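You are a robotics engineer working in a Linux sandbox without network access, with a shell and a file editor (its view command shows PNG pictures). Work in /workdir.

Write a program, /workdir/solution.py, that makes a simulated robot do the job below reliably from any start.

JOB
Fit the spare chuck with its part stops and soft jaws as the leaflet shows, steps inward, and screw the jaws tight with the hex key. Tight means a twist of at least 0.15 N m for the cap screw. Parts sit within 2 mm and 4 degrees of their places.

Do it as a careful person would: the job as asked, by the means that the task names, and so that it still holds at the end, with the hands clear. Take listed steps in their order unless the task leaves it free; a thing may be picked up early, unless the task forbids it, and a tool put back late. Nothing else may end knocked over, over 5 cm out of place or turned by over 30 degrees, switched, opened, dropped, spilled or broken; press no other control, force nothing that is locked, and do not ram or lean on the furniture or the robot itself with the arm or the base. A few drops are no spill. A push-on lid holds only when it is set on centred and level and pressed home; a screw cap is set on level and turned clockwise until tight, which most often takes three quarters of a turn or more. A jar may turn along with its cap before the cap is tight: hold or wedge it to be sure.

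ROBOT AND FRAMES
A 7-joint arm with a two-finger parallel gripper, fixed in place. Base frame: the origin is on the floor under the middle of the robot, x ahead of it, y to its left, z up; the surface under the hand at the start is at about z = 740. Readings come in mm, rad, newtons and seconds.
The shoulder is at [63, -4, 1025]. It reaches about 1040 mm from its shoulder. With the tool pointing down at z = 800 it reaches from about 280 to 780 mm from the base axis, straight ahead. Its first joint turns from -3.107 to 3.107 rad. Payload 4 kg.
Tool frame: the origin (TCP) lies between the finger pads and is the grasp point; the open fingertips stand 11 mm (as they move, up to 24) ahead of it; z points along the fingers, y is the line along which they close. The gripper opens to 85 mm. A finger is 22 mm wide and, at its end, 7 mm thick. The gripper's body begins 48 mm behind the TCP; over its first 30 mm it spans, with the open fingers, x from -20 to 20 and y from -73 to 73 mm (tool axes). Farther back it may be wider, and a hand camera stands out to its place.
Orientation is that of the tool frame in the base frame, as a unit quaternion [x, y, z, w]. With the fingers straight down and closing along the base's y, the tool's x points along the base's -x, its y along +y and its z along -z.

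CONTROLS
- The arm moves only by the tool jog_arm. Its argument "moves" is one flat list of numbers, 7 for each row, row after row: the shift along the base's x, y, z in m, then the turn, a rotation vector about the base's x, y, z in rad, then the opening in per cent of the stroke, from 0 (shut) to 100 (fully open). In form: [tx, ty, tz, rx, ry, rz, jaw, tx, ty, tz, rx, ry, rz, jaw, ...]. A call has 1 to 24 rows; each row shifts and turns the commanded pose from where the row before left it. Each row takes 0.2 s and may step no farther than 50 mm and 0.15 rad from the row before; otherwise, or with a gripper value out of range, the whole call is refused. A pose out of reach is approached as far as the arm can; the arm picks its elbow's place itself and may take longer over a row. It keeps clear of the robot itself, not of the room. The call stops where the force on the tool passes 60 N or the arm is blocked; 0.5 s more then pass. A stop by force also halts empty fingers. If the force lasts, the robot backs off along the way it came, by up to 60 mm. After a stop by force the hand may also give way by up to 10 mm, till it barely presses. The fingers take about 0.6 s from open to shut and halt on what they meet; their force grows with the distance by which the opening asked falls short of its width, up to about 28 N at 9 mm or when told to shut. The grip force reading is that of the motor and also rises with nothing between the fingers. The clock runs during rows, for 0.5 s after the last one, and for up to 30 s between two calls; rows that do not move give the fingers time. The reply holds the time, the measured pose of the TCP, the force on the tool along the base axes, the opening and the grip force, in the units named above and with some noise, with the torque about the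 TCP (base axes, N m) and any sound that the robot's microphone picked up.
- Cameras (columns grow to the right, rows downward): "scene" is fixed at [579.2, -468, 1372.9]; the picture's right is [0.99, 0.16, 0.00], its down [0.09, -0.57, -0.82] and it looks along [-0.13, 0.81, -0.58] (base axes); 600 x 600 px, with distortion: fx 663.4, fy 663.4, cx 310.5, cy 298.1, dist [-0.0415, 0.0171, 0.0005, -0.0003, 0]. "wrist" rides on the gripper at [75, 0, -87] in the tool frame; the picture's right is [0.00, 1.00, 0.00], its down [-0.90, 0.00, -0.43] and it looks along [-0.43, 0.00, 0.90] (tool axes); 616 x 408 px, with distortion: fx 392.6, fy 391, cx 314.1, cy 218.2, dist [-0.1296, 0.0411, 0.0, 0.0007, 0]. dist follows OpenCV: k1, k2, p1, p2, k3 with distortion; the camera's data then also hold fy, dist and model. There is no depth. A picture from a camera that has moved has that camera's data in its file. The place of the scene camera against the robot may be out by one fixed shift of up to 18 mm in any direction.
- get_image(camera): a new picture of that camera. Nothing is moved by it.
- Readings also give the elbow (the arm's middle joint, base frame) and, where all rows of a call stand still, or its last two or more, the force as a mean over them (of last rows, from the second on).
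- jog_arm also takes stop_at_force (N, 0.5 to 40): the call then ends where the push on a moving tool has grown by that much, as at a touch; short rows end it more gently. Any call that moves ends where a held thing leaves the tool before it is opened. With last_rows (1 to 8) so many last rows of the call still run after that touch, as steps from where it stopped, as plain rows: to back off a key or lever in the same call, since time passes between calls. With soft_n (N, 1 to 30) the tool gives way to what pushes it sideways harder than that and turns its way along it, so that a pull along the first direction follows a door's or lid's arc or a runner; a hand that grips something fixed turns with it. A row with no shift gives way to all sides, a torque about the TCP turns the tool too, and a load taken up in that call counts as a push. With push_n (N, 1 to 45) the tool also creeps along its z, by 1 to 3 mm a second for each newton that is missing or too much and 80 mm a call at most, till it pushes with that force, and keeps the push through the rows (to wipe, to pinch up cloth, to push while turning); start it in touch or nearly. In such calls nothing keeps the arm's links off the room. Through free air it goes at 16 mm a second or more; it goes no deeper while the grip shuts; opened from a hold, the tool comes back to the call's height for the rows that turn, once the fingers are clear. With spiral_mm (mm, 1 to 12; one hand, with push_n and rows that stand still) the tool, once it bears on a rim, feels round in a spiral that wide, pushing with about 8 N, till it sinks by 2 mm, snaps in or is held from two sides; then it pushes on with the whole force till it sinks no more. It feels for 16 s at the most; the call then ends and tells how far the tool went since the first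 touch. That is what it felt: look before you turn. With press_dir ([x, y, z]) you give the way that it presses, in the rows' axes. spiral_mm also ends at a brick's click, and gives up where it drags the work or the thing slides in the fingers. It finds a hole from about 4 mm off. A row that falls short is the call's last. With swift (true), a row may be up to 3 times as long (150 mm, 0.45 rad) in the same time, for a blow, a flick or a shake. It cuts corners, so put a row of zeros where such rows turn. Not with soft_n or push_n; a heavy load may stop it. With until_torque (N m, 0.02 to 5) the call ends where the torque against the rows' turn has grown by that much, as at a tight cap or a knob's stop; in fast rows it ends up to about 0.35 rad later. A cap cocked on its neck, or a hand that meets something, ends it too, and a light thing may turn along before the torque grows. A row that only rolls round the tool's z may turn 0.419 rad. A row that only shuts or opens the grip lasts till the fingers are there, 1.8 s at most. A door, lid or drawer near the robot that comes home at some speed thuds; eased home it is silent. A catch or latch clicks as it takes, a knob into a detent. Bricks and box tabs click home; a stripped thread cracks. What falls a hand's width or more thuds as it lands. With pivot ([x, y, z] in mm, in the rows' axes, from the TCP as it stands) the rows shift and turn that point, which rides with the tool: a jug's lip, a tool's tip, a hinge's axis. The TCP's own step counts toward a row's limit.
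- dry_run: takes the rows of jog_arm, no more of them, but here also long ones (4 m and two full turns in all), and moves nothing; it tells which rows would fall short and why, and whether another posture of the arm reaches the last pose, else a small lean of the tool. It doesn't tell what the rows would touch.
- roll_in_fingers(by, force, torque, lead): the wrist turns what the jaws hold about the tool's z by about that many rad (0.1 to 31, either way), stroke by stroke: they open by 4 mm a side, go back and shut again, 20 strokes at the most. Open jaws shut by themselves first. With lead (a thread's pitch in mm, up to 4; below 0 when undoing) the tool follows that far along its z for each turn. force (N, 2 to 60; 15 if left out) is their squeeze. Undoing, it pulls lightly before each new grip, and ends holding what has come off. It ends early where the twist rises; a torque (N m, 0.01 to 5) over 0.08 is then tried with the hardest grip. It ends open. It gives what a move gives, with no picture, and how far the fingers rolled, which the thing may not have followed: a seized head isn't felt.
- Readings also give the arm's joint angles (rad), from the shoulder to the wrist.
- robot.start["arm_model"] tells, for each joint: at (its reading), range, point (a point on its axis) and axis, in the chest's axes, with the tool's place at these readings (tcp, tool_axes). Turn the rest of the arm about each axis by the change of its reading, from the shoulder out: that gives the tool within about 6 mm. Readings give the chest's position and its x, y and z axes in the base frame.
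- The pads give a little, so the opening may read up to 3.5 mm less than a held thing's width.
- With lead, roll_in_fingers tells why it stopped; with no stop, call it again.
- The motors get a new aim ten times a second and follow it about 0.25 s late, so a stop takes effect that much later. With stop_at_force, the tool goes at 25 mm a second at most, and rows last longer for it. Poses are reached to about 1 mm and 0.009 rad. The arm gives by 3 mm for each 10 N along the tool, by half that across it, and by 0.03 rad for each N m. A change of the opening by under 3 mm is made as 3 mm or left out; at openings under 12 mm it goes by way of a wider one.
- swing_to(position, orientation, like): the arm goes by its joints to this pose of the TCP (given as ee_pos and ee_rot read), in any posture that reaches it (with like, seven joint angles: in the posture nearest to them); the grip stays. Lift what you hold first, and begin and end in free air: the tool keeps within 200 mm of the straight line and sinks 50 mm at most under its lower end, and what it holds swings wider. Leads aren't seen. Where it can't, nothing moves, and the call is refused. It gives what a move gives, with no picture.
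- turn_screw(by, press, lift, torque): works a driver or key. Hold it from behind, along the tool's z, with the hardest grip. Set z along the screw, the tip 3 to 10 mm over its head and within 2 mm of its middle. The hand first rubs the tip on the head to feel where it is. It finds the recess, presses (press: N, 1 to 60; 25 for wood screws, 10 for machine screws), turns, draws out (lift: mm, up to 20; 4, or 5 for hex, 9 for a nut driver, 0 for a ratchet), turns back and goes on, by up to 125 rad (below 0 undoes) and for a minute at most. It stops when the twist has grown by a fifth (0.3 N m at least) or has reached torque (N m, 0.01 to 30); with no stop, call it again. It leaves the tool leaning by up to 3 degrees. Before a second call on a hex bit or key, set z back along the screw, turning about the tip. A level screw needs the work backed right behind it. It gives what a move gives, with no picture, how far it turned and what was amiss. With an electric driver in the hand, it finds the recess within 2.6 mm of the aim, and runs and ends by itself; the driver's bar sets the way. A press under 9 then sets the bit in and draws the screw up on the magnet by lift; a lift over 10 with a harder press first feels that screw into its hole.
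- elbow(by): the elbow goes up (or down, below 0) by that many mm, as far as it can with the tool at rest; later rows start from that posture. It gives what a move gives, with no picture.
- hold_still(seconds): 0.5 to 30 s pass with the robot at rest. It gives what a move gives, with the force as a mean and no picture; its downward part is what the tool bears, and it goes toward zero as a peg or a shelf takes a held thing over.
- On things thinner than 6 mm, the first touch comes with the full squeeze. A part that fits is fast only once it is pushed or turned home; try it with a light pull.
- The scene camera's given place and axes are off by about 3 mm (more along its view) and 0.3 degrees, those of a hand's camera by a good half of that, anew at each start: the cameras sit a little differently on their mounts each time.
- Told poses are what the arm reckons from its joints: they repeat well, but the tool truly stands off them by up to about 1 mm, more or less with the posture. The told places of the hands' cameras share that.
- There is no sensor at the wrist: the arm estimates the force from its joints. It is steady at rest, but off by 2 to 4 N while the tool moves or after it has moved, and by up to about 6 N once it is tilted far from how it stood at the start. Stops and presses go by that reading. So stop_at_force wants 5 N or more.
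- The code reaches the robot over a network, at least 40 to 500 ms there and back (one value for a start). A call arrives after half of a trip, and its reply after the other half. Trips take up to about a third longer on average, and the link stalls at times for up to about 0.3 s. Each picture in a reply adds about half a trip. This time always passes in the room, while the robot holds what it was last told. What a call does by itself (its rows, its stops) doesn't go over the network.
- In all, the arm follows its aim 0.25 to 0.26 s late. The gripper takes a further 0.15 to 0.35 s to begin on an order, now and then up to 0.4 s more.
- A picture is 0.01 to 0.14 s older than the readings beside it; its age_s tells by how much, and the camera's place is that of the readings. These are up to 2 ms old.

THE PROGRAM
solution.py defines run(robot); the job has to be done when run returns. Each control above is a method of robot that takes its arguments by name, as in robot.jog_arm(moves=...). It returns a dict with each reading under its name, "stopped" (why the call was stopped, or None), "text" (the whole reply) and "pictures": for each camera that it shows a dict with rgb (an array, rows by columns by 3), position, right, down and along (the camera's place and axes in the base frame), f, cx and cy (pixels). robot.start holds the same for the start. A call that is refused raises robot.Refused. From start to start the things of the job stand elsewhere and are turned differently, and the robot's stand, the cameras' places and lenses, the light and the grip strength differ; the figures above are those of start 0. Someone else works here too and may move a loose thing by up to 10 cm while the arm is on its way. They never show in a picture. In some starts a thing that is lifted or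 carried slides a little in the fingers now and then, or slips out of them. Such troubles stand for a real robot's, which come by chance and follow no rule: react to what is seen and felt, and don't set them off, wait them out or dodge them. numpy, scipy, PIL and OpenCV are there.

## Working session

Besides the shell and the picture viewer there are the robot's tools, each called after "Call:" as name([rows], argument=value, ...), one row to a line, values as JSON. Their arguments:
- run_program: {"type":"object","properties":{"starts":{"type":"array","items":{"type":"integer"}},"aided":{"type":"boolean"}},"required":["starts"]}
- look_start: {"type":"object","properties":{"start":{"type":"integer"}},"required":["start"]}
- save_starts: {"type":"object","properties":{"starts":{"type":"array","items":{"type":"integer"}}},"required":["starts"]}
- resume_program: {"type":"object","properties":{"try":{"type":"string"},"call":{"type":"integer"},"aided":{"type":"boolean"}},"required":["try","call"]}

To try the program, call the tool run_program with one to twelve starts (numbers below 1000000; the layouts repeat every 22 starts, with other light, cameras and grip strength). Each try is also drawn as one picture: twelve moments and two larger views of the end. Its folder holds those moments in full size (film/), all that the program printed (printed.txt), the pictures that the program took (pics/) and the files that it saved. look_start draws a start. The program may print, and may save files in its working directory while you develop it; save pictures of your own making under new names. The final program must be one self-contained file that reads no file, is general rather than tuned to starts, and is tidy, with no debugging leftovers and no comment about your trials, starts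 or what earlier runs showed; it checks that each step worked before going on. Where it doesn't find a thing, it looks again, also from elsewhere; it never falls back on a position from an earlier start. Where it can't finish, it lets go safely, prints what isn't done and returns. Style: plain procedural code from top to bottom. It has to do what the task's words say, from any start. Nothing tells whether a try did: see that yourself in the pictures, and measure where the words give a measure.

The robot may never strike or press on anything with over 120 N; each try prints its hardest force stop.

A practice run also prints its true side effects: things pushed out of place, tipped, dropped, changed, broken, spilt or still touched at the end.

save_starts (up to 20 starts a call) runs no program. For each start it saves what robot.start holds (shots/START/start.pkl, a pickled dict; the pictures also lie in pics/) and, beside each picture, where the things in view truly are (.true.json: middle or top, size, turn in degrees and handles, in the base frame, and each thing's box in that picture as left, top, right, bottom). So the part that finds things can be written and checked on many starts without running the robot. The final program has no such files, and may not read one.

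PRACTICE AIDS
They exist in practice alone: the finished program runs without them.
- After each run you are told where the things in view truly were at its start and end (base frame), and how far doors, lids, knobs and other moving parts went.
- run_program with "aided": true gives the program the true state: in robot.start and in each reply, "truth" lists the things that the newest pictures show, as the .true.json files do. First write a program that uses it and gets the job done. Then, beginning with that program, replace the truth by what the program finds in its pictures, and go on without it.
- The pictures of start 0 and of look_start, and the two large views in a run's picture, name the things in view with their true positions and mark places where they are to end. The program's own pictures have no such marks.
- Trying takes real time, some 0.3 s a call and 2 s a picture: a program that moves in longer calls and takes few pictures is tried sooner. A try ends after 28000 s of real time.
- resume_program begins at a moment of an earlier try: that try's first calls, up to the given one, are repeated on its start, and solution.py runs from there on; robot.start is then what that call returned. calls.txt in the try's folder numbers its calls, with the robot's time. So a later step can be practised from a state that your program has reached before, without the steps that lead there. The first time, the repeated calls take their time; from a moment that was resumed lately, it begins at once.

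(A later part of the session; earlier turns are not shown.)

Call:
run_program(starts=[200,201,202,203,204,205,206,207,208,209,210,211])

```text
start 200: the program ran to its end; ended at 1444 s after 750 calls; force stops 0; side effects: none; picture: runs/048_start200/film.png
truly, at the start (base frame, mm): part stop middle [665.0, -266.0, 760.0], turned 50.0 degrees; soft jaw middle [537.0, -95.0, 755.0], turned 172.0 degrees; part stop middle [623.0, -356.0, 760.0], turned -96.0 degrees; soft jaw middle [449.0, -213.0, 755.0], turned 44.0 degrees; part stop middle [689.0, -369.0, 760.0], turned 82.0 degrees; soft jaw middle [565.0, -331.0, 755.0], turned -48.0 degrees; cap screw middle [107.0, -699.0, 745.0], turned -20.0 degrees; cap screw middle [383.0, -513.0, 761.0], turned 171.0 degrees; cap screw middle [250.0, -583.0, 745.0], turned 4.0 degrees; screw block middle [191.0, -544.0, 753.0], turned -135.0 degrees; hex key middle [378.0, -623.0, 793.0], turned -123.0 degrees; key block middle [378.0, -623.0, 763.0], turned -123.0 degrees; stop block middle [544.0, -191.0, 751.0], turned -135.0 degrees
truly, at the end (base frame, mm): part stop middle [465.0, -422.0, 808.0], turned -16.0 degrees; soft jaw middle [445.0, -380.0, 822.0], turned 75.0 degrees; part stop middle [407.0, -407.0, 808.0], turned -49.0 degrees; soft jaw middle [380.0, -445.0, 822.0], turned -165.0 degrees; part stop middle [422.0, -465.0, 808.0], turned 96.0 degrees; soft jaw middle [469.0, -469.0, 822.0], turned -45.0 degrees; cap screw middle [468.0, -468.0, 818.0], turned 146.0 degrees; cap screw middle [445.0, -381.0, 818.0], turned 157.0 degrees; cap screw middle [381.0, -445.0, 818.0], turned 156.0 degrees; hex key middle [377.0, -623.0, 793.0], turned -123.0 degrees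; stop block middle [544.0, -191.0, 751.0], turned -135.0 degrees; screw block middle [190.0, -544.0, 753.0], turned -136.0 degrees; key block middle [378.0, -623.0, 763.0], turned -123.0 degrees
trouble: the jaw slipped
trouble: the jaw slipped
a screw is tight, at 0.73 N m
a screw is tight, at 0.77 N m
trouble: the key has shifted in the fingers
a screw is tight, at 0.68 N m
done

start 201: the program ran to its end; ended at 1225 s after 601 calls; force stops 0; side effects: none; picture: runs/048_start201/film.png
truly, at the start (base frame, mm): part stop middle [314.0, 630.0, 760.0], turned -102.0 degrees; soft jaw middle [255.0, 589.0, 755.0], turned -135.0 degrees; part stop middle [241.0, 754.0, 760.0], turned -40.0 degrees; soft jaw middle [376.0, 592.0, 755.0], turned -30.0 degrees; part stop middle [216.0, 456.0, 760.0], turned 32.0 degrees; soft jaw middle [140.0, 398.0, 755.0], turned -114.0 degrees; cap screw middle [578.0, 150.0, 745.0], turned -88.0 degrees; cap screw middle [368.0, 248.0, 745.0], turned -13.0 degrees; cap screw middle [482.0, 272.0, 745.0], turned -66.0 degrees; screw block middle [474.0, 191.0, 753.0], turned -45.0 degrees; hex key middle [618.0, 323.0, 793.0], turned -15.0 degrees; key block middle [618.0, 323.0, 763.0], turned -15.0 degrees
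truly, at the end (base frame, mm): part stop middle [352.0, 465.0, 808.0], turned -135.0 degrees; soft jaw middle [375.0, 380.0, 822.0], turned -75.0 degrees; part stop middle [336.0, 407.0, 808.0], turned 20.0 degrees; soft jaw middle [398.0, 469.0, 822.0], turned 45.0 degrees; part stop middle [394.0, 422.0, 808.0], turned -101.0 degrees; soft jaw middle [309.0, 445.0, 822.0], turned 164.0 degrees; cap screw middle [397.0, 468.0, 818.0], turned -66.0 degrees; cap screw middle [374.0, 381.0, 818.0], turned -91.0 degrees; cap screw middle [310.0, 445.0, 818.0], turned 130.0 degrees; screw block middle [474.0, 191.0, 753.0], turned -45.0 degrees; hex key middle [618.0, 323.0, 793.0], turned -15.0 degrees; stop block middle [120.0, 544.0, 751.0], turned -45.0 degrees; key block middle [618.0, 323.0, 763.0], turned -15.0 degrees; leaflet middle [639.0, 592.0, 873.0], turned -38.0 degrees
a screw is tight, at 0.75 N m
a screw is tight, at 0.76 N m
a screw is tight, at 0.76 N m
done

start 202: the program ran to its end; ended at 1513 s after 648 calls; force stops 0; side effects: none; picture: runs/048_start202/film.png
truly, at the start (base frame, mm): part stop middle [378.0, 530.0, 760.0], turned 166.0 degrees; soft jaw middle [323.0, 468.0, 755.0], turned 159.0 degrees; part stop middle [253.0, 558.0, 760.0], turned -66.0 degrees; soft jaw middle [336.0, 291.0, 755.0], turned 58.0 degrees; part stop middle [191.0, 465.0, 760.0], turned 121.0 degrees; soft jaw middle [379.0, 210.0, 755.0], turned -171.0 degrees; cap screw middle [617.0, 105.0, 745.0], turned -112.0 degrees; cap screw middle [560.0, 176.0, 745.0], turned 62.0 degrees; cap screw middle [620.0, -44.0, 745.0], turned -108.0 degrees; stop block middle [262.0, 403.0, 751.0], turned -45.0 degrees; hex key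 middle [721.0, 179.0, 793.0], turned -76.0 degrees
truly, at the end (base frame, mm): part stop middle [477.0, 265.0, 808.0], turned -149.0 degrees; soft jaw middle [516.0, 239.0, 822.0], turned -75.0 degrees; part stop middle [536.0, 281.0, 808.0], turned 98.0 degrees; soft jaw middle [539.0, 327.0, 822.0], turned 45.0 degrees; part stop middle [493.0, 324.0, 808.0], turned -15.0 degrees; soft jaw middle [451.0, 303.0, 822.0], turned 165.0 degrees; cap screw middle [516.0, 240.0, 818.0], turned -126.0 degrees; cap screw middle [452.0, 303.0, 818.0], turned 116.0 degrees; cap screw middle [539.0, 327.0, 818.0], turned 116.0 degrees; stop block middle [262.0, 403.0, 751.0], turned -45.0 degrees; hex key middle [721.0, 179.0, 793.0], turned -76.0 degrees; screw block middle [615.0, 49.0, 753.0], turned -45.0 degrees; key block middle [721.0, 179.0, 763.0], turned -76.0 degrees
a screw is tight, at 0.70 N m
a screw is tight, at 0.73 N m
a screw is tight, at 0.85 N m
done

start 203: the program ran to its end; ended at 1334 s after 638 calls; force stops 0; side effects: none; picture: runs/048_start203/film.png
truly, at the start (base frame, mm): part stop middle [416.0, 528.0, 760.0], turned 23.0 degrees; soft jaw middle [663.0, 474.0, 755.0], turned -128.0 degrees; part stop middle [436.0, 312.0, 760.0], turned 67.0 degrees; soft jaw middle [466.0, 579.0, 755.0], turned 175.0 degrees; part stop middle [481.0, 352.0, 760.0], turned -94.0 degrees; soft jaw middle [673.0, 374.0, 755.0], turned -141.0 degrees; cap screw middle [439.0, -44.0, 745.0], turned 166.0 degrees; cap screw middle [539.0, -35.0, 767.0], turned -53.0 degrees; cap screw middle [586.0, -159.0, 745.0], turned -175.0 degrees; screw block middle [524.0, 8.0, 753.0], turned -71.0 degrees; hex key middle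 [704.0, 20.0, 793.0], turned -120.0 degrees; key block middle [704.0, 20.0, 763.0], turned -120.0 degrees
truly, at the end (base frame, mm): part stop middle [575.0, 200.0, 808.0], turned 69.0 degrees; soft jaw middle [584.0, 246.0, 822.0], turned 120.0 degrees; part stop middle [628.0, 169.0, 808.0], turned 42.0 degrees; soft jaw middle [663.0, 199.0, 822.0], turned 0.0 degrees; part stop middle [627.0, 230.0, 808.0], turned -123.0 degrees; soft jaw middle [584.0, 154.0, 822.0], turned -120.0 degrees; cap screw middle [662.0, 200.0, 818.0], turned 69.0 degrees; cap screw middle [584.0, 155.0, 818.0], turned 158.0 degrees; cap screw middle [584.0, 245.0, 818.0], turned 118.0 degrees; screw block middle [524.0, 8.0, 753.0], turned -71.0 degrees; hex key middle [703.0, 20.0, 793.0], turned -120.0 degrees; key block middle [703.0, 20.0, 763.0], turned -120.0 degrees; stop block middle [520.0, 450.0, 751.0], turned -90.0 degrees
a screw is tight, at 0.72 N m
trouble: the key has shifted in the fingers
a screw is tight, at 0.93 N m
a screw is tight, at 1.06 N m
done

start 204: the program ran to its end; ended at 2031 s after 988 calls; force stops 0; side effects: none; picture: runs/048_start204/film.png
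truly, at the start (base frame, mm): part stop middle [539.0, -101.0, 760.0], turned -138.0 degrees; soft jaw middle [703.0, 166.0, 755.0], turned 69.0 degrees; part stop middle [619.0, 248.0, 760.0], turned -175.0 degrees; soft jaw middle [497.0, 45.0, 755.0], turned 103.0 degrees; part stop middle [477.0, 211.0, 760.0], turned -48.0 degrees; soft jaw middle [693.0, 264.0, 755.0], turned -6.0 degrees; cap screw middle [700.0, -189.0, 745.0], turned 79.0 degrees; cap screw middle [530.0, -34.0, 745.0], turned -170.0 degrees; cap screw middle [464.0, -137.0, 745.0], turned 165.0 degrees; screw block middle [570.0, -250.0, 753.0], turned -90.0 degrees
truly, at the end (base frame, mm): part stop middle [625.0, 0.0, 808.0], turned -5.0 degrees; soft jaw middle [634.0, 46.0, 822.0], turned 120.0 degrees; part stop middle [678.0, -31.0, 808.0], turned -176.0 degrees; soft jaw middle [713.0, 0.0, 822.0], turned 0.0 degrees; part stop middle [678.0, 30.0, 808.0], turned 100.0 degrees; soft jaw middle [634.0, -46.0, 822.0], turned -120.0 degrees; cap screw middle [634.0, -45.0, 818.0], turned -143.0 degrees; cap screw middle [634.0, 45.0, 818.0], turned 125.0 degrees; cap screw middle [712.0, 0.0, 818.0], turned 53.0 degrees; screw block middle [569.0, -249.0, 753.0], turned -91.0 degrees; stop block middle [570.0, 250.0, 751.0], turned -90.0 degrees
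trouble: the stop slipped
trouble: the jaw is not where it was
trouble: the screw slipped
trouble: the key has shifted in the fingers
a screw is tight, at 0.76 N m
trouble: the key has shifted in the fingers
a screw is tight, at 0.89 N m
trouble: the key has shifted in the fingers
a screw is tight, at 0.50 N m
done

start 205: the program ran to its end; ended at 1258 s after 643 calls; force stops 0; side effects: none; picture: runs/048_start205/film.png
truly, at the start (base frame, mm): part stop middle [480.0, 222.0, 760.0], turned 174.0 degrees; soft jaw middle [705.0, 377.0, 755.0], turned -3.0 degrees; part stop middle [488.0, 133.0, 760.0], turned 116.0 degrees; soft jaw middle [418.0, 370.0, 755.0], turned 80.0 degrees; part stop middle [659.0, 273.0, 760.0], turned -128.0 degrees; soft jaw middle [465.0, 558.0, 755.0], turned -9.0 degrees; cap screw middle [526.0, 21.0, 745.0], turned -141.0 degrees; cap screw middle [468.0, -132.0, 745.0], turned 168.0 degrees; cap screw middle [574.0, 4.0, 745.0], turned -157.0 degrees; stop block middle [520.0, 400.0, 751.0], turned -90.0 degrees
truly, at the end (base frame, mm): part stop middle [628.0, 120.0, 808.0], turned -115.0 degrees; soft jaw middle [584.0, 196.0, 822.0], turned 120.0 degrees; part stop middle [628.0, 180.0, 808.0], turned 71.0 degrees; soft jaw middle [584.0, 104.0, 822.0], turned -120.0 degrees; part stop middle [575.0, 150.0, 808.0], turned -84.0 degrees; soft jaw middle [663.0, 150.0, 822.0], turned 0.0 degrees; cap screw middle [584.0, 195.0, 818.0], turned 79.0 degrees; cap screw middle [662.0, 150.0, 818.0], turned -124.0 degrees; cap screw middle [584.0, 105.0, 818.0], turned 104.0 degrees; screw block middle [520.0, -100.0, 753.0], turned -90.0 degrees; hex key middle [736.0, 2.0, 793.0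], turned -58.0 degrees; key block middle [736.0, 2.0, 763.0], turned -58.0 degrees; stop block middle [520.0, 400.0, 751.0], turned -90.0 degrees
trouble: the jaw slipped
a screw is tight, at 0.71 N m
a screw is tight, at 0.53 N m
a screw is tight, at 0.67 N m
done

start 206: the program ran to its end; ended at 1313 s after 623 calls; force stops 0; side effects: none; picture: runs/048_start206/film.png
truly, at the start (base frame, mm): part stop middle [391.0, 584.0, 760.0], turned 25.0 degrees; soft jaw middle [264.0, 756.0, 755.0], turned 164.0 degrees; part stop middle [173.0, 721.0, 760.0], turned -151.0 degrees; soft jaw middle [266.0, 291.0, 755.0], turned 105.0 degrees; part stop middle [445.0, 470.0, 772.0], turned 34.0 degrees; soft jaw middle [306.0, 498.0, 755.0], turned 155.0 degrees; cap screw middle [307.0, 342.0, 745.0], turned -179.0 degrees; cap screw middle [559.0, 5.0, 745.0], turned 153.0 degrees; cap screw middle [605.0, 142.0, 745.0], turned -78.0 degrees; screw block middle [544.0, 120.0, 753.0], turned -45.0 degrees; hex key middle [649.0, 273.0, 793.0], turned -48.0 degrees; key block middle [649.0, 273.0, 763.0], turned -48.0 degrees
truly, at the end (base frame, mm): part stop middle [407.0, 336.0, 808.0], turned 40.0 degrees; soft jaw middle [380.0, 375.0, 822.0], turned 164.0 degrees; part stop middle [465.0, 352.0, 808.0], turned 179.0 degrees; soft jaw middle [469.0, 398.0, 822.0], turned 44.0 degrees; part stop middle [422.0, 395.0, 808.0], turned -13.0 degrees; soft jaw middle [445.0, 310.0, 822.0], turned -75.0 degrees; cap screw middle [381.0, 374.0, 818.0], turned 148.0 degrees; cap screw middle [445.0, 310.0, 818.0], turned -139.0 degrees; cap screw middle [468.0, 397.0, 818.0], turned -74.0 degrees; hex key middle [649.0, 272.0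, 793.0], turned -48.0 degrees; stop block middle [191.0, 474.0, 751.0], turned -45.0 degrees; screw block middle [544.0, 120.0, 753.0], turned -45.0 degrees; key block middle [649.0, 273.0, 763.0], turned -48.0 degrees; leaflet middle [715.0, 475.0, 873.0], turned -42.0 degrees
a screw is tight, at 0.76 N m
a screw is tight, at 0.74 N m
a screw is tight, at 0.73 N m
done

start 207: the program ran to its end; ended at 1208 s after 631 calls; force stops 0; side effects: none; picture: runs/048_start207/film.png
truly, at the start (base frame, mm): part stop middle [472.0, 551.0, 760.0], turned -15.0 degrees; soft jaw middle [304.0, 183.0, 755.0], turned 97.0 degrees; part stop middle [515.0, 417.0, 760.0], turned -23.0 degrees; soft jaw middle [372.0, 501.0, 755.0], turned -1.0 degrees; part stop middle [456.0, 368.0, 760.0], turned -174.0 degrees; soft jaw middle [699.0, 402.0, 755.0], turned 48.0 degrees; cap screw middle [429.0, 265.0, 745.0], turned 44.0 degrees; cap screw middle [504.0, -24.0, 745.0], turned -9.0 degrees; cap screw middle [489.0, -105.0, 745.0], turned -115.0 degrees; stop block middle [370.0, 400.0, 751.0], turned -90.0 degrees
truly, at the end (base frame, mm): part stop middle [425.0, 150.0, 808.0], turned 30.0 degrees; soft jaw middle [434.0, 196.0, 822.0], turned 119.0 degrees; part stop middle [478.0, 120.0, 808.0], turned -22.0 degrees; soft jaw middle [433.0, 104.0, 822.0], turned -120.0 degrees; part stop middle [478.0, 180.0, 808.0], turned -131.0 degrees; soft jaw middle [513.0, 150.0, 822.0], turned 0.0 degrees; cap screw middle [434.0, 195.0, 818.0], turned -83.0 degrees; cap screw middle [512.0, 150.0, 818.0], turned -164.0 degrees; cap screw middle [434.0, 105.0, 818.0], turned -101.0 degrees; hex key middle [605.0, -36.0, 793.0],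 turned -90.0 degrees; key block middle [606.0, -36.0, 763.0], turned -90.0 degrees; screw block middle [370.0, -100.0, 753.0], turned -90.0 degrees; stop block middle [370.0, 400.0, 751.0], turned -90.0 degrees; leaflet middle [794.0, 63.0, 873.0], turned -88.0 degrees
a screw is tight, at 0.84 N m
a screw is tight, at 0.75 N m
a screw is tight, at 0.82 N m
done

start 208: the program ran to its end; ended at 1624 s after 788 calls; force stops 0; side effects: none; picture: runs/048_start208/film.png
truly, at the start (base frame, mm): part stop middle [166.0, 710.0, 760.0], turned 68.0 degrees; soft jaw middle [160.0, 799.0, 755.0], turned 24.0 degrees; part stop middle [239.0, 423.0, 760.0], turned -60.0 degrees; soft jaw middle [309.0, 772.0, 755.0], turned 138.0 degrees; part stop middle [231.0, 545.0, 748.0], turned -135.0 degrees; soft jaw middle [280.0, 658.0, 755.0], turned -37.0 degrees; cap screw middle [269.0, 375.0, 745.0], turned -155.0 degrees; cap screw middle [508.0, 430.0, 745.0], turned 57.0 degrees; cap screw middle [390.0, 374.0, 745.0], turned -70.0 degrees; hex key middle [546.0, 320.0, 793.0], turned -14.0 degrees; screw block middle [474.0, 262.0, 753.0], turned -45.0 degrees; key block middle [546.0, 320.0, 763.0], turned -14.0 degrees
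truly, at the end (base frame, mm): part stop middle [336.0, 477.0, 808.0], turned -111.0 degrees; soft jaw middle [398.0, 539.0, 822.0], turned 45.0 degrees; part stop middle [351.0, 536.0, 808.0], turned -27.0 degrees; soft jaw middle [309.0, 516.0, 822.0], turned 165.0 degrees; part stop middle [394.0, 493.0, 808.0], turned -89.0 degrees; soft jaw middle [374.0, 451.0, 822.0], turned -75.0 degrees; cap screw middle [374.0, 452.0, 818.0], turned -114.0 degrees; cap screw middle [397.0, 539.0, 818.0], turned 116.0 degrees; cap screw middle [310.0, 516.0, 818.0], turned 116.0 degrees; screw block middle [474.0, 262.0, 753.0], turned -45.0 degrees; key block middle [546.0, 320.0, 763.0], turned -14.0 degrees; stop block middle [120.0, 615.0, 751.0], turned -45.0 degrees; leaflet middle [609.0, 621.0, 873.0], turned -29.0 degrees
trouble: the stop is not where it was
trouble: the screw was not caught
trouble: the fingers met something
a screw is tight, at 0.75 N m
a screw is tight, at 0.66 N m
a screw is tight, at 0.78 N m
done

start 209: the program ran to its end; ended at 1386 s after 614 calls; force stops 0; side effects: none; picture: runs/048_start209/film.png
truly, at the start (base frame, mm): part stop middle [496.0, 266.0, 760.0], turned 153.0 degrees; soft jaw middle [783.0, 394.0, 755.0], turned -120.0 degrees; part stop middle [624.0, 411.0, 760.0], turned 127.0 degrees; soft jaw middle [731.0, 327.0, 755.0], turned 173.0 degrees; part stop middle [686.0, 372.0, 760.0], turned -163.0 degrees; soft jaw middle [579.0, 344.0, 755.0], turned -153.0 degrees; cap screw middle [542.0, -168.0, 745.0], turned 155.0 degrees; cap screw middle [608.0, 61.0, 745.0], turned -170.0 degrees; cap screw middle [530.0, 147.0, 745.0], turned 78.0 degrees; screw block middle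 [570.0, -50.0, 753.0], turned -90.0 degrees; hex key middle [744.0, -85.0, 793.0], turned -107.0 degrees
truly, at the end (base frame, mm): part stop middle [678.0, 169.0, 808.0], turned 123.0 degrees; soft jaw middle [634.0, 246.0, 822.0], turned 119.0 degrees; part stop middle [678.0, 230.0, 808.0], turned 111.0 degrees; soft jaw middle [633.0, 154.0, 822.0], turned -121.0 degrees; part stop middle [625.0, 200.0, 808.0], turned 122.0 degrees; soft jaw middle [713.0, 199.0, 822.0], turned 0.0 degrees; cap screw middle [712.0, 200.0, 818.0], turned -107.0 degrees; cap screw middle [634.0, 155.0, 818.0], turned 105.0 degrees; cap screw middle [634.0, 245.0, 818.0], turned 145.0 degrees; screw block middle [570.0, -50.0, 753.0], turned -90.0 degrees; hex key middle [744.0, -86.0, 793.0], turned -106.0 degrees; stop block middle [570.0, 450.0, 751.0], turned -90.0 degrees; key block middle [744.0, -85.0, 763.0], turned -107.0 degrees
a screw is tight, at 0.80 N m
a screw is tight, at 0.85 N m
a screw is tight, at 0.79 N m
done

start 210: the program ran to its end; ended at 1309 s after 641 calls; force stops 0; side effects: none; picture: runs/048_start210/film.png
truly, at the start (base frame, mm): part stop middle [813.0, -142.0, 760.0], turned -5.0 degrees; soft jaw middle [725.0, 46.0, 755.0], turned 73.0 degrees; part stop middle [490.0, -225.0, 760.0], turned 43.0 degrees; soft jaw middle [790.0, -211.0, 755.0], turned -160.0 degrees; part stop middle [583.0, -187.0, 760.0], turned 134.0 degrees; soft jaw middle [667.0, -245.0, 755.0], turned -79.0 degrees; cap screw middle [427.0, -279.0, 745.0], turned 124.0 degrees; cap screw middle [378.0, -249.0, 745.0], turned 173.0 degrees; cap screw middle [402.0, -424.0, 745.0], turned 27.0 degrees; stop block middle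 [651.0, -85.0, 751.0], turned -135.0 degrees
truly, at the end (base frame, mm): part stop middle [571.0, -316.0, 808.0], turned -80.0 degrees; soft jaw middle [551.0, -274.0, 822.0], turned 75.0 degrees; part stop middle [529.0, -359.0, 808.0], turned 102.0 degrees; soft jaw middle [486.0, -340.0, 822.0], turned -164.0 degrees; part stop middle [513.0, -301.0, 808.0], turned 166.0 degrees; soft jaw middle [575.0, -362.0, 822.0], turned -45.0 degrees; cap screw middle [574.0, -362.0, 818.0], turned 174.0 degrees; cap screw middle [487.0, -339.0, 818.0], turned 45.0 degrees; cap screw middle [551.0, -275.0, 818.0], turned 53.0 degrees; hex key middle [492.0, -511.0, 794.0], turned -127.0 degrees; screw block middle [297.0, -438.0, 753.0], turned -135.0 degrees; key block middle [492.0, -510.0, 763.0], turned -126.0 degrees; stop block middle [651.0, -85.0, 751.0], turned -135.0 degrees
trouble: the fingers met something
a screw is tight, at 0.80 N m
a screw is tight, at 0.78 N m
a screw is tight, at 0.87 N m
done

start 211: the program ran to its end; ended at 1347 s after 595 calls; force stops 0; side effects: none; picture: runs/048_start211/film.png
truly, at the start (base frame, mm): part stop middle [601.0, 270.0, 760.0], turned 177.0 degrees; soft jaw middle [603.0, 547.0, 755.0], turned 108.0 degrees; part stop middle [489.0, 229.0, 760.0], turned 105.0 degrees; soft jaw middle [727.0, 525.0, 755.0], turned 75.0 degrees; part stop middle [680.0, 236.0, 772.0], turned 157.0 degrees; soft jaw middle [789.0, 338.0, 755.0], turned 123.0 degrees; cap screw middle [513.0, 117.0, 745.0], turned -160.0 degrees; cap screw middle [494.0, 181.0, 745.0], turned 180.0 degrees; cap screw middle [663.0, -191.0, 745.0], turned -75.0 degrees; stop block middle [570.0, 400.0, 751.0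], turned -90.0 degrees
truly, at the end (base frame, mm): part stop middle [625.0, 150.0, 808.0], turned -65.0 degrees; soft jaw middle [634.0, 196.0, 822.0], turned 120.0 degrees; part stop middle [678.0, 120.0, 808.0], turned 149.0 degrees; soft jaw middle [713.0, 150.0, 822.0], turned 0.0 degrees; part stop middle [678.0, 180.0, 808.0], turned 141.0 degrees; soft jaw middle [634.0, 104.0, 822.0], turned -120.0 degrees; cap screw middle [634.0, 195.0, 818.0], turned 68.0 degrees; cap screw middle [712.0, 150.0, 818.0], turned -107.0 degrees; cap screw middle [634.0, 105.0, 818.0], turned -167.0 degrees; screw block middle [570.0, -100.0, 753.0], turned -90.0 degrees; hex key middle [745.0, -106.0, 793.0], turned -65.0 degrees; stop block middle [570.0, 400.0, 751.0], turned -90.0 degrees; key block middle [745.0, -107.0, 763.0], turned -65.0 degrees
a screw is tight, at 0.77 N m
a screw is tight, at 0.79 N m
a screw is tight, at 0.63 N m
done
```

View /workdir/runs/048_start204/film.png

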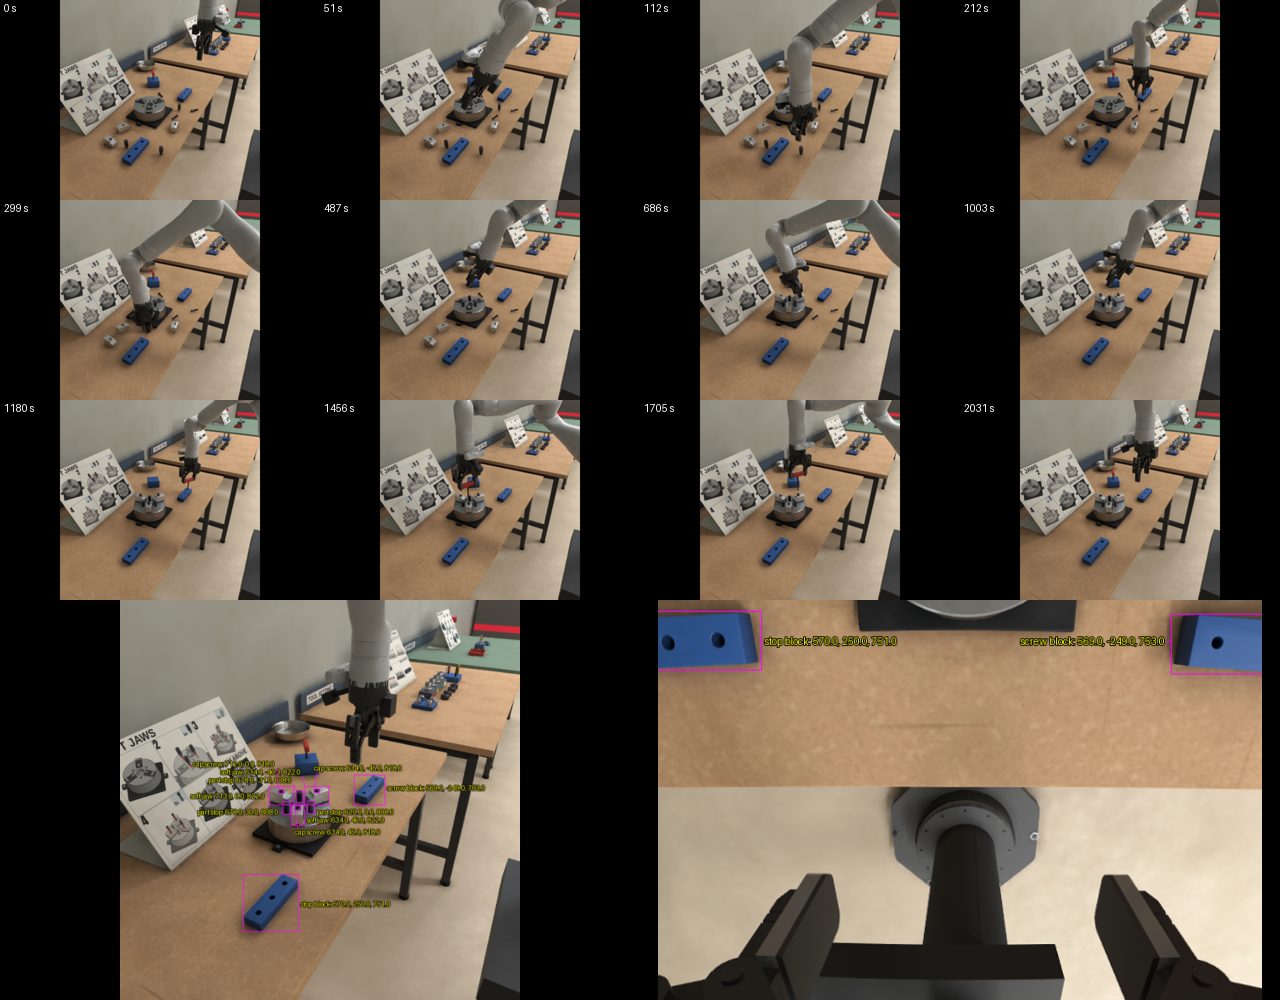

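View /workdir/runs/048_start208/film.png

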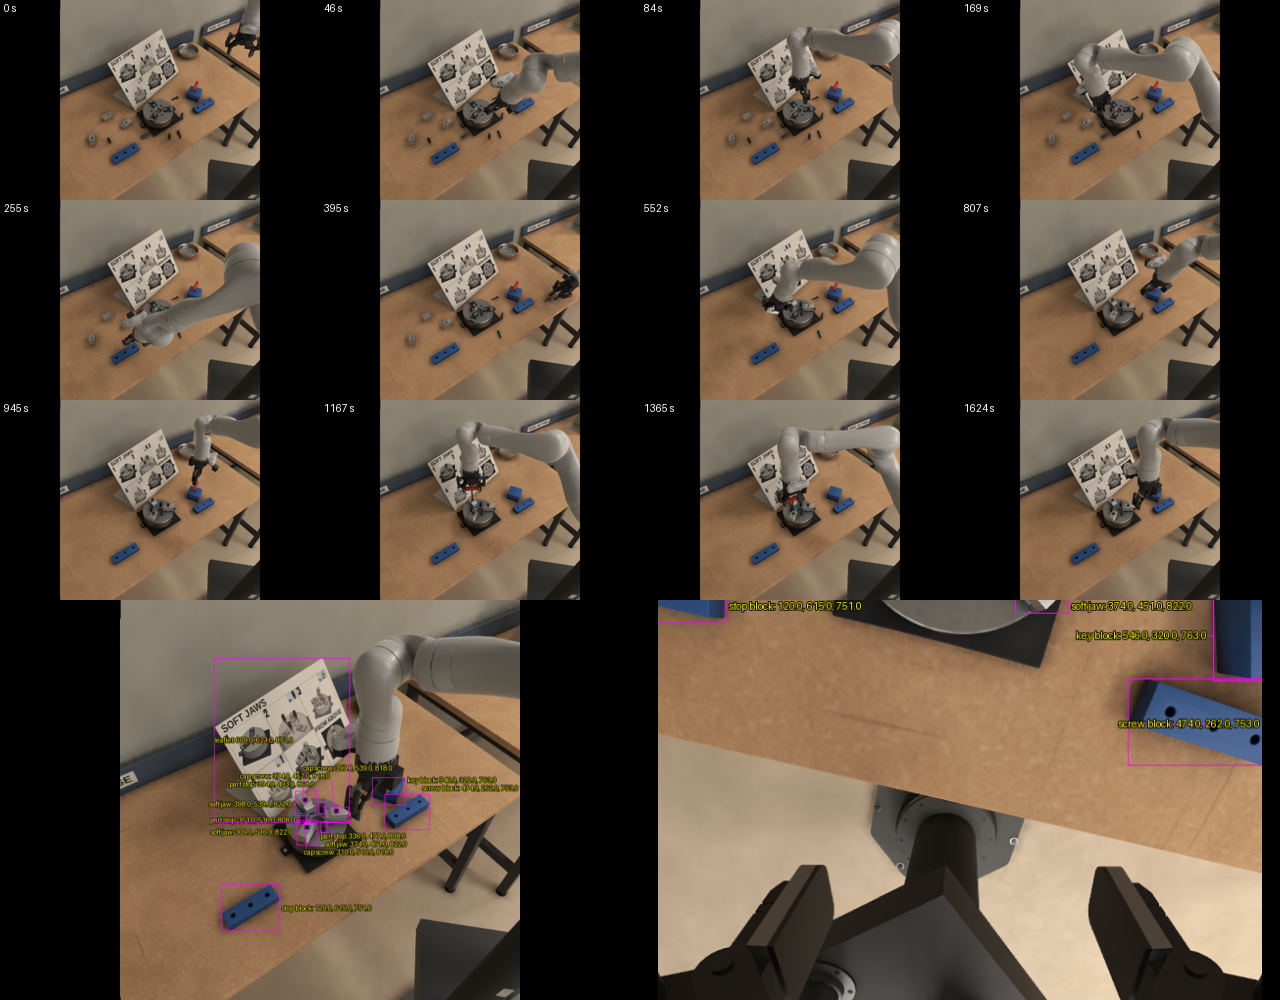

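```bash
cd /workdir; ls runs/048_start204 runs/048_start204/film; ls runs/048_start204/pics | tail -6; ls runs/048_start208/pics | tail -6; tail -5 runs/048_start204/calls.txt | cut -c1-250
```

```text
runs/048_start204:
calls.txt
film
film.png
pics
printed.txt
solution.py

runs/048_start204/film:
00_0s.png
01_51s.png
02_112s.png
03_212s.png
04_299s.png
05_487s.png
06_686s.png
07_1003s.png
08_1180s.png
09_1456s.png
10_1705s.png
11_2031s.png
978_wrist.json
978_wrist.png
989_wrist.json
989_wrist.png
999_wrist.json
999_wrist.png
812_wrist.json
812_wrist.png
840_wrist.json
840_wrist.png
848_wrist.json
848_wrist.png
984 2021.1 s jog_arm
985 2022.2 s hold_still
986 2022.3 s get_image
987 2029.6 s swing_to
988 2031.0 s jog_arm
```

```bash
cd /workdir; python - <<'E'
import glob,cv2,numpy as np
ims=[]
for d in sorted(glob.glob('runs/048_start*')):
    fs=sorted(glob.glob(d+'/pics/*_wrist.png'),key=lambda f:int(f.split('/')[-1].split('_')[0]))
    im=cv2.resize(cv2.imread(fs[-1]),None,fx=0.65,fy=0.65,interpolation=cv2.INTER_AREA); cv2.putText(im,d[-3:]+' '+fs[-1].split('/')[-1],(4,18),0,0.55,(0,255,255),1,cv2.LINE_AA); ims.append(im)
cv2.imwrite('tmp/a.png',np.vstack([np.hstack(ims[i:i+3]) for i in range(0,12,3)]))
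E
```

```text
(no output)
```

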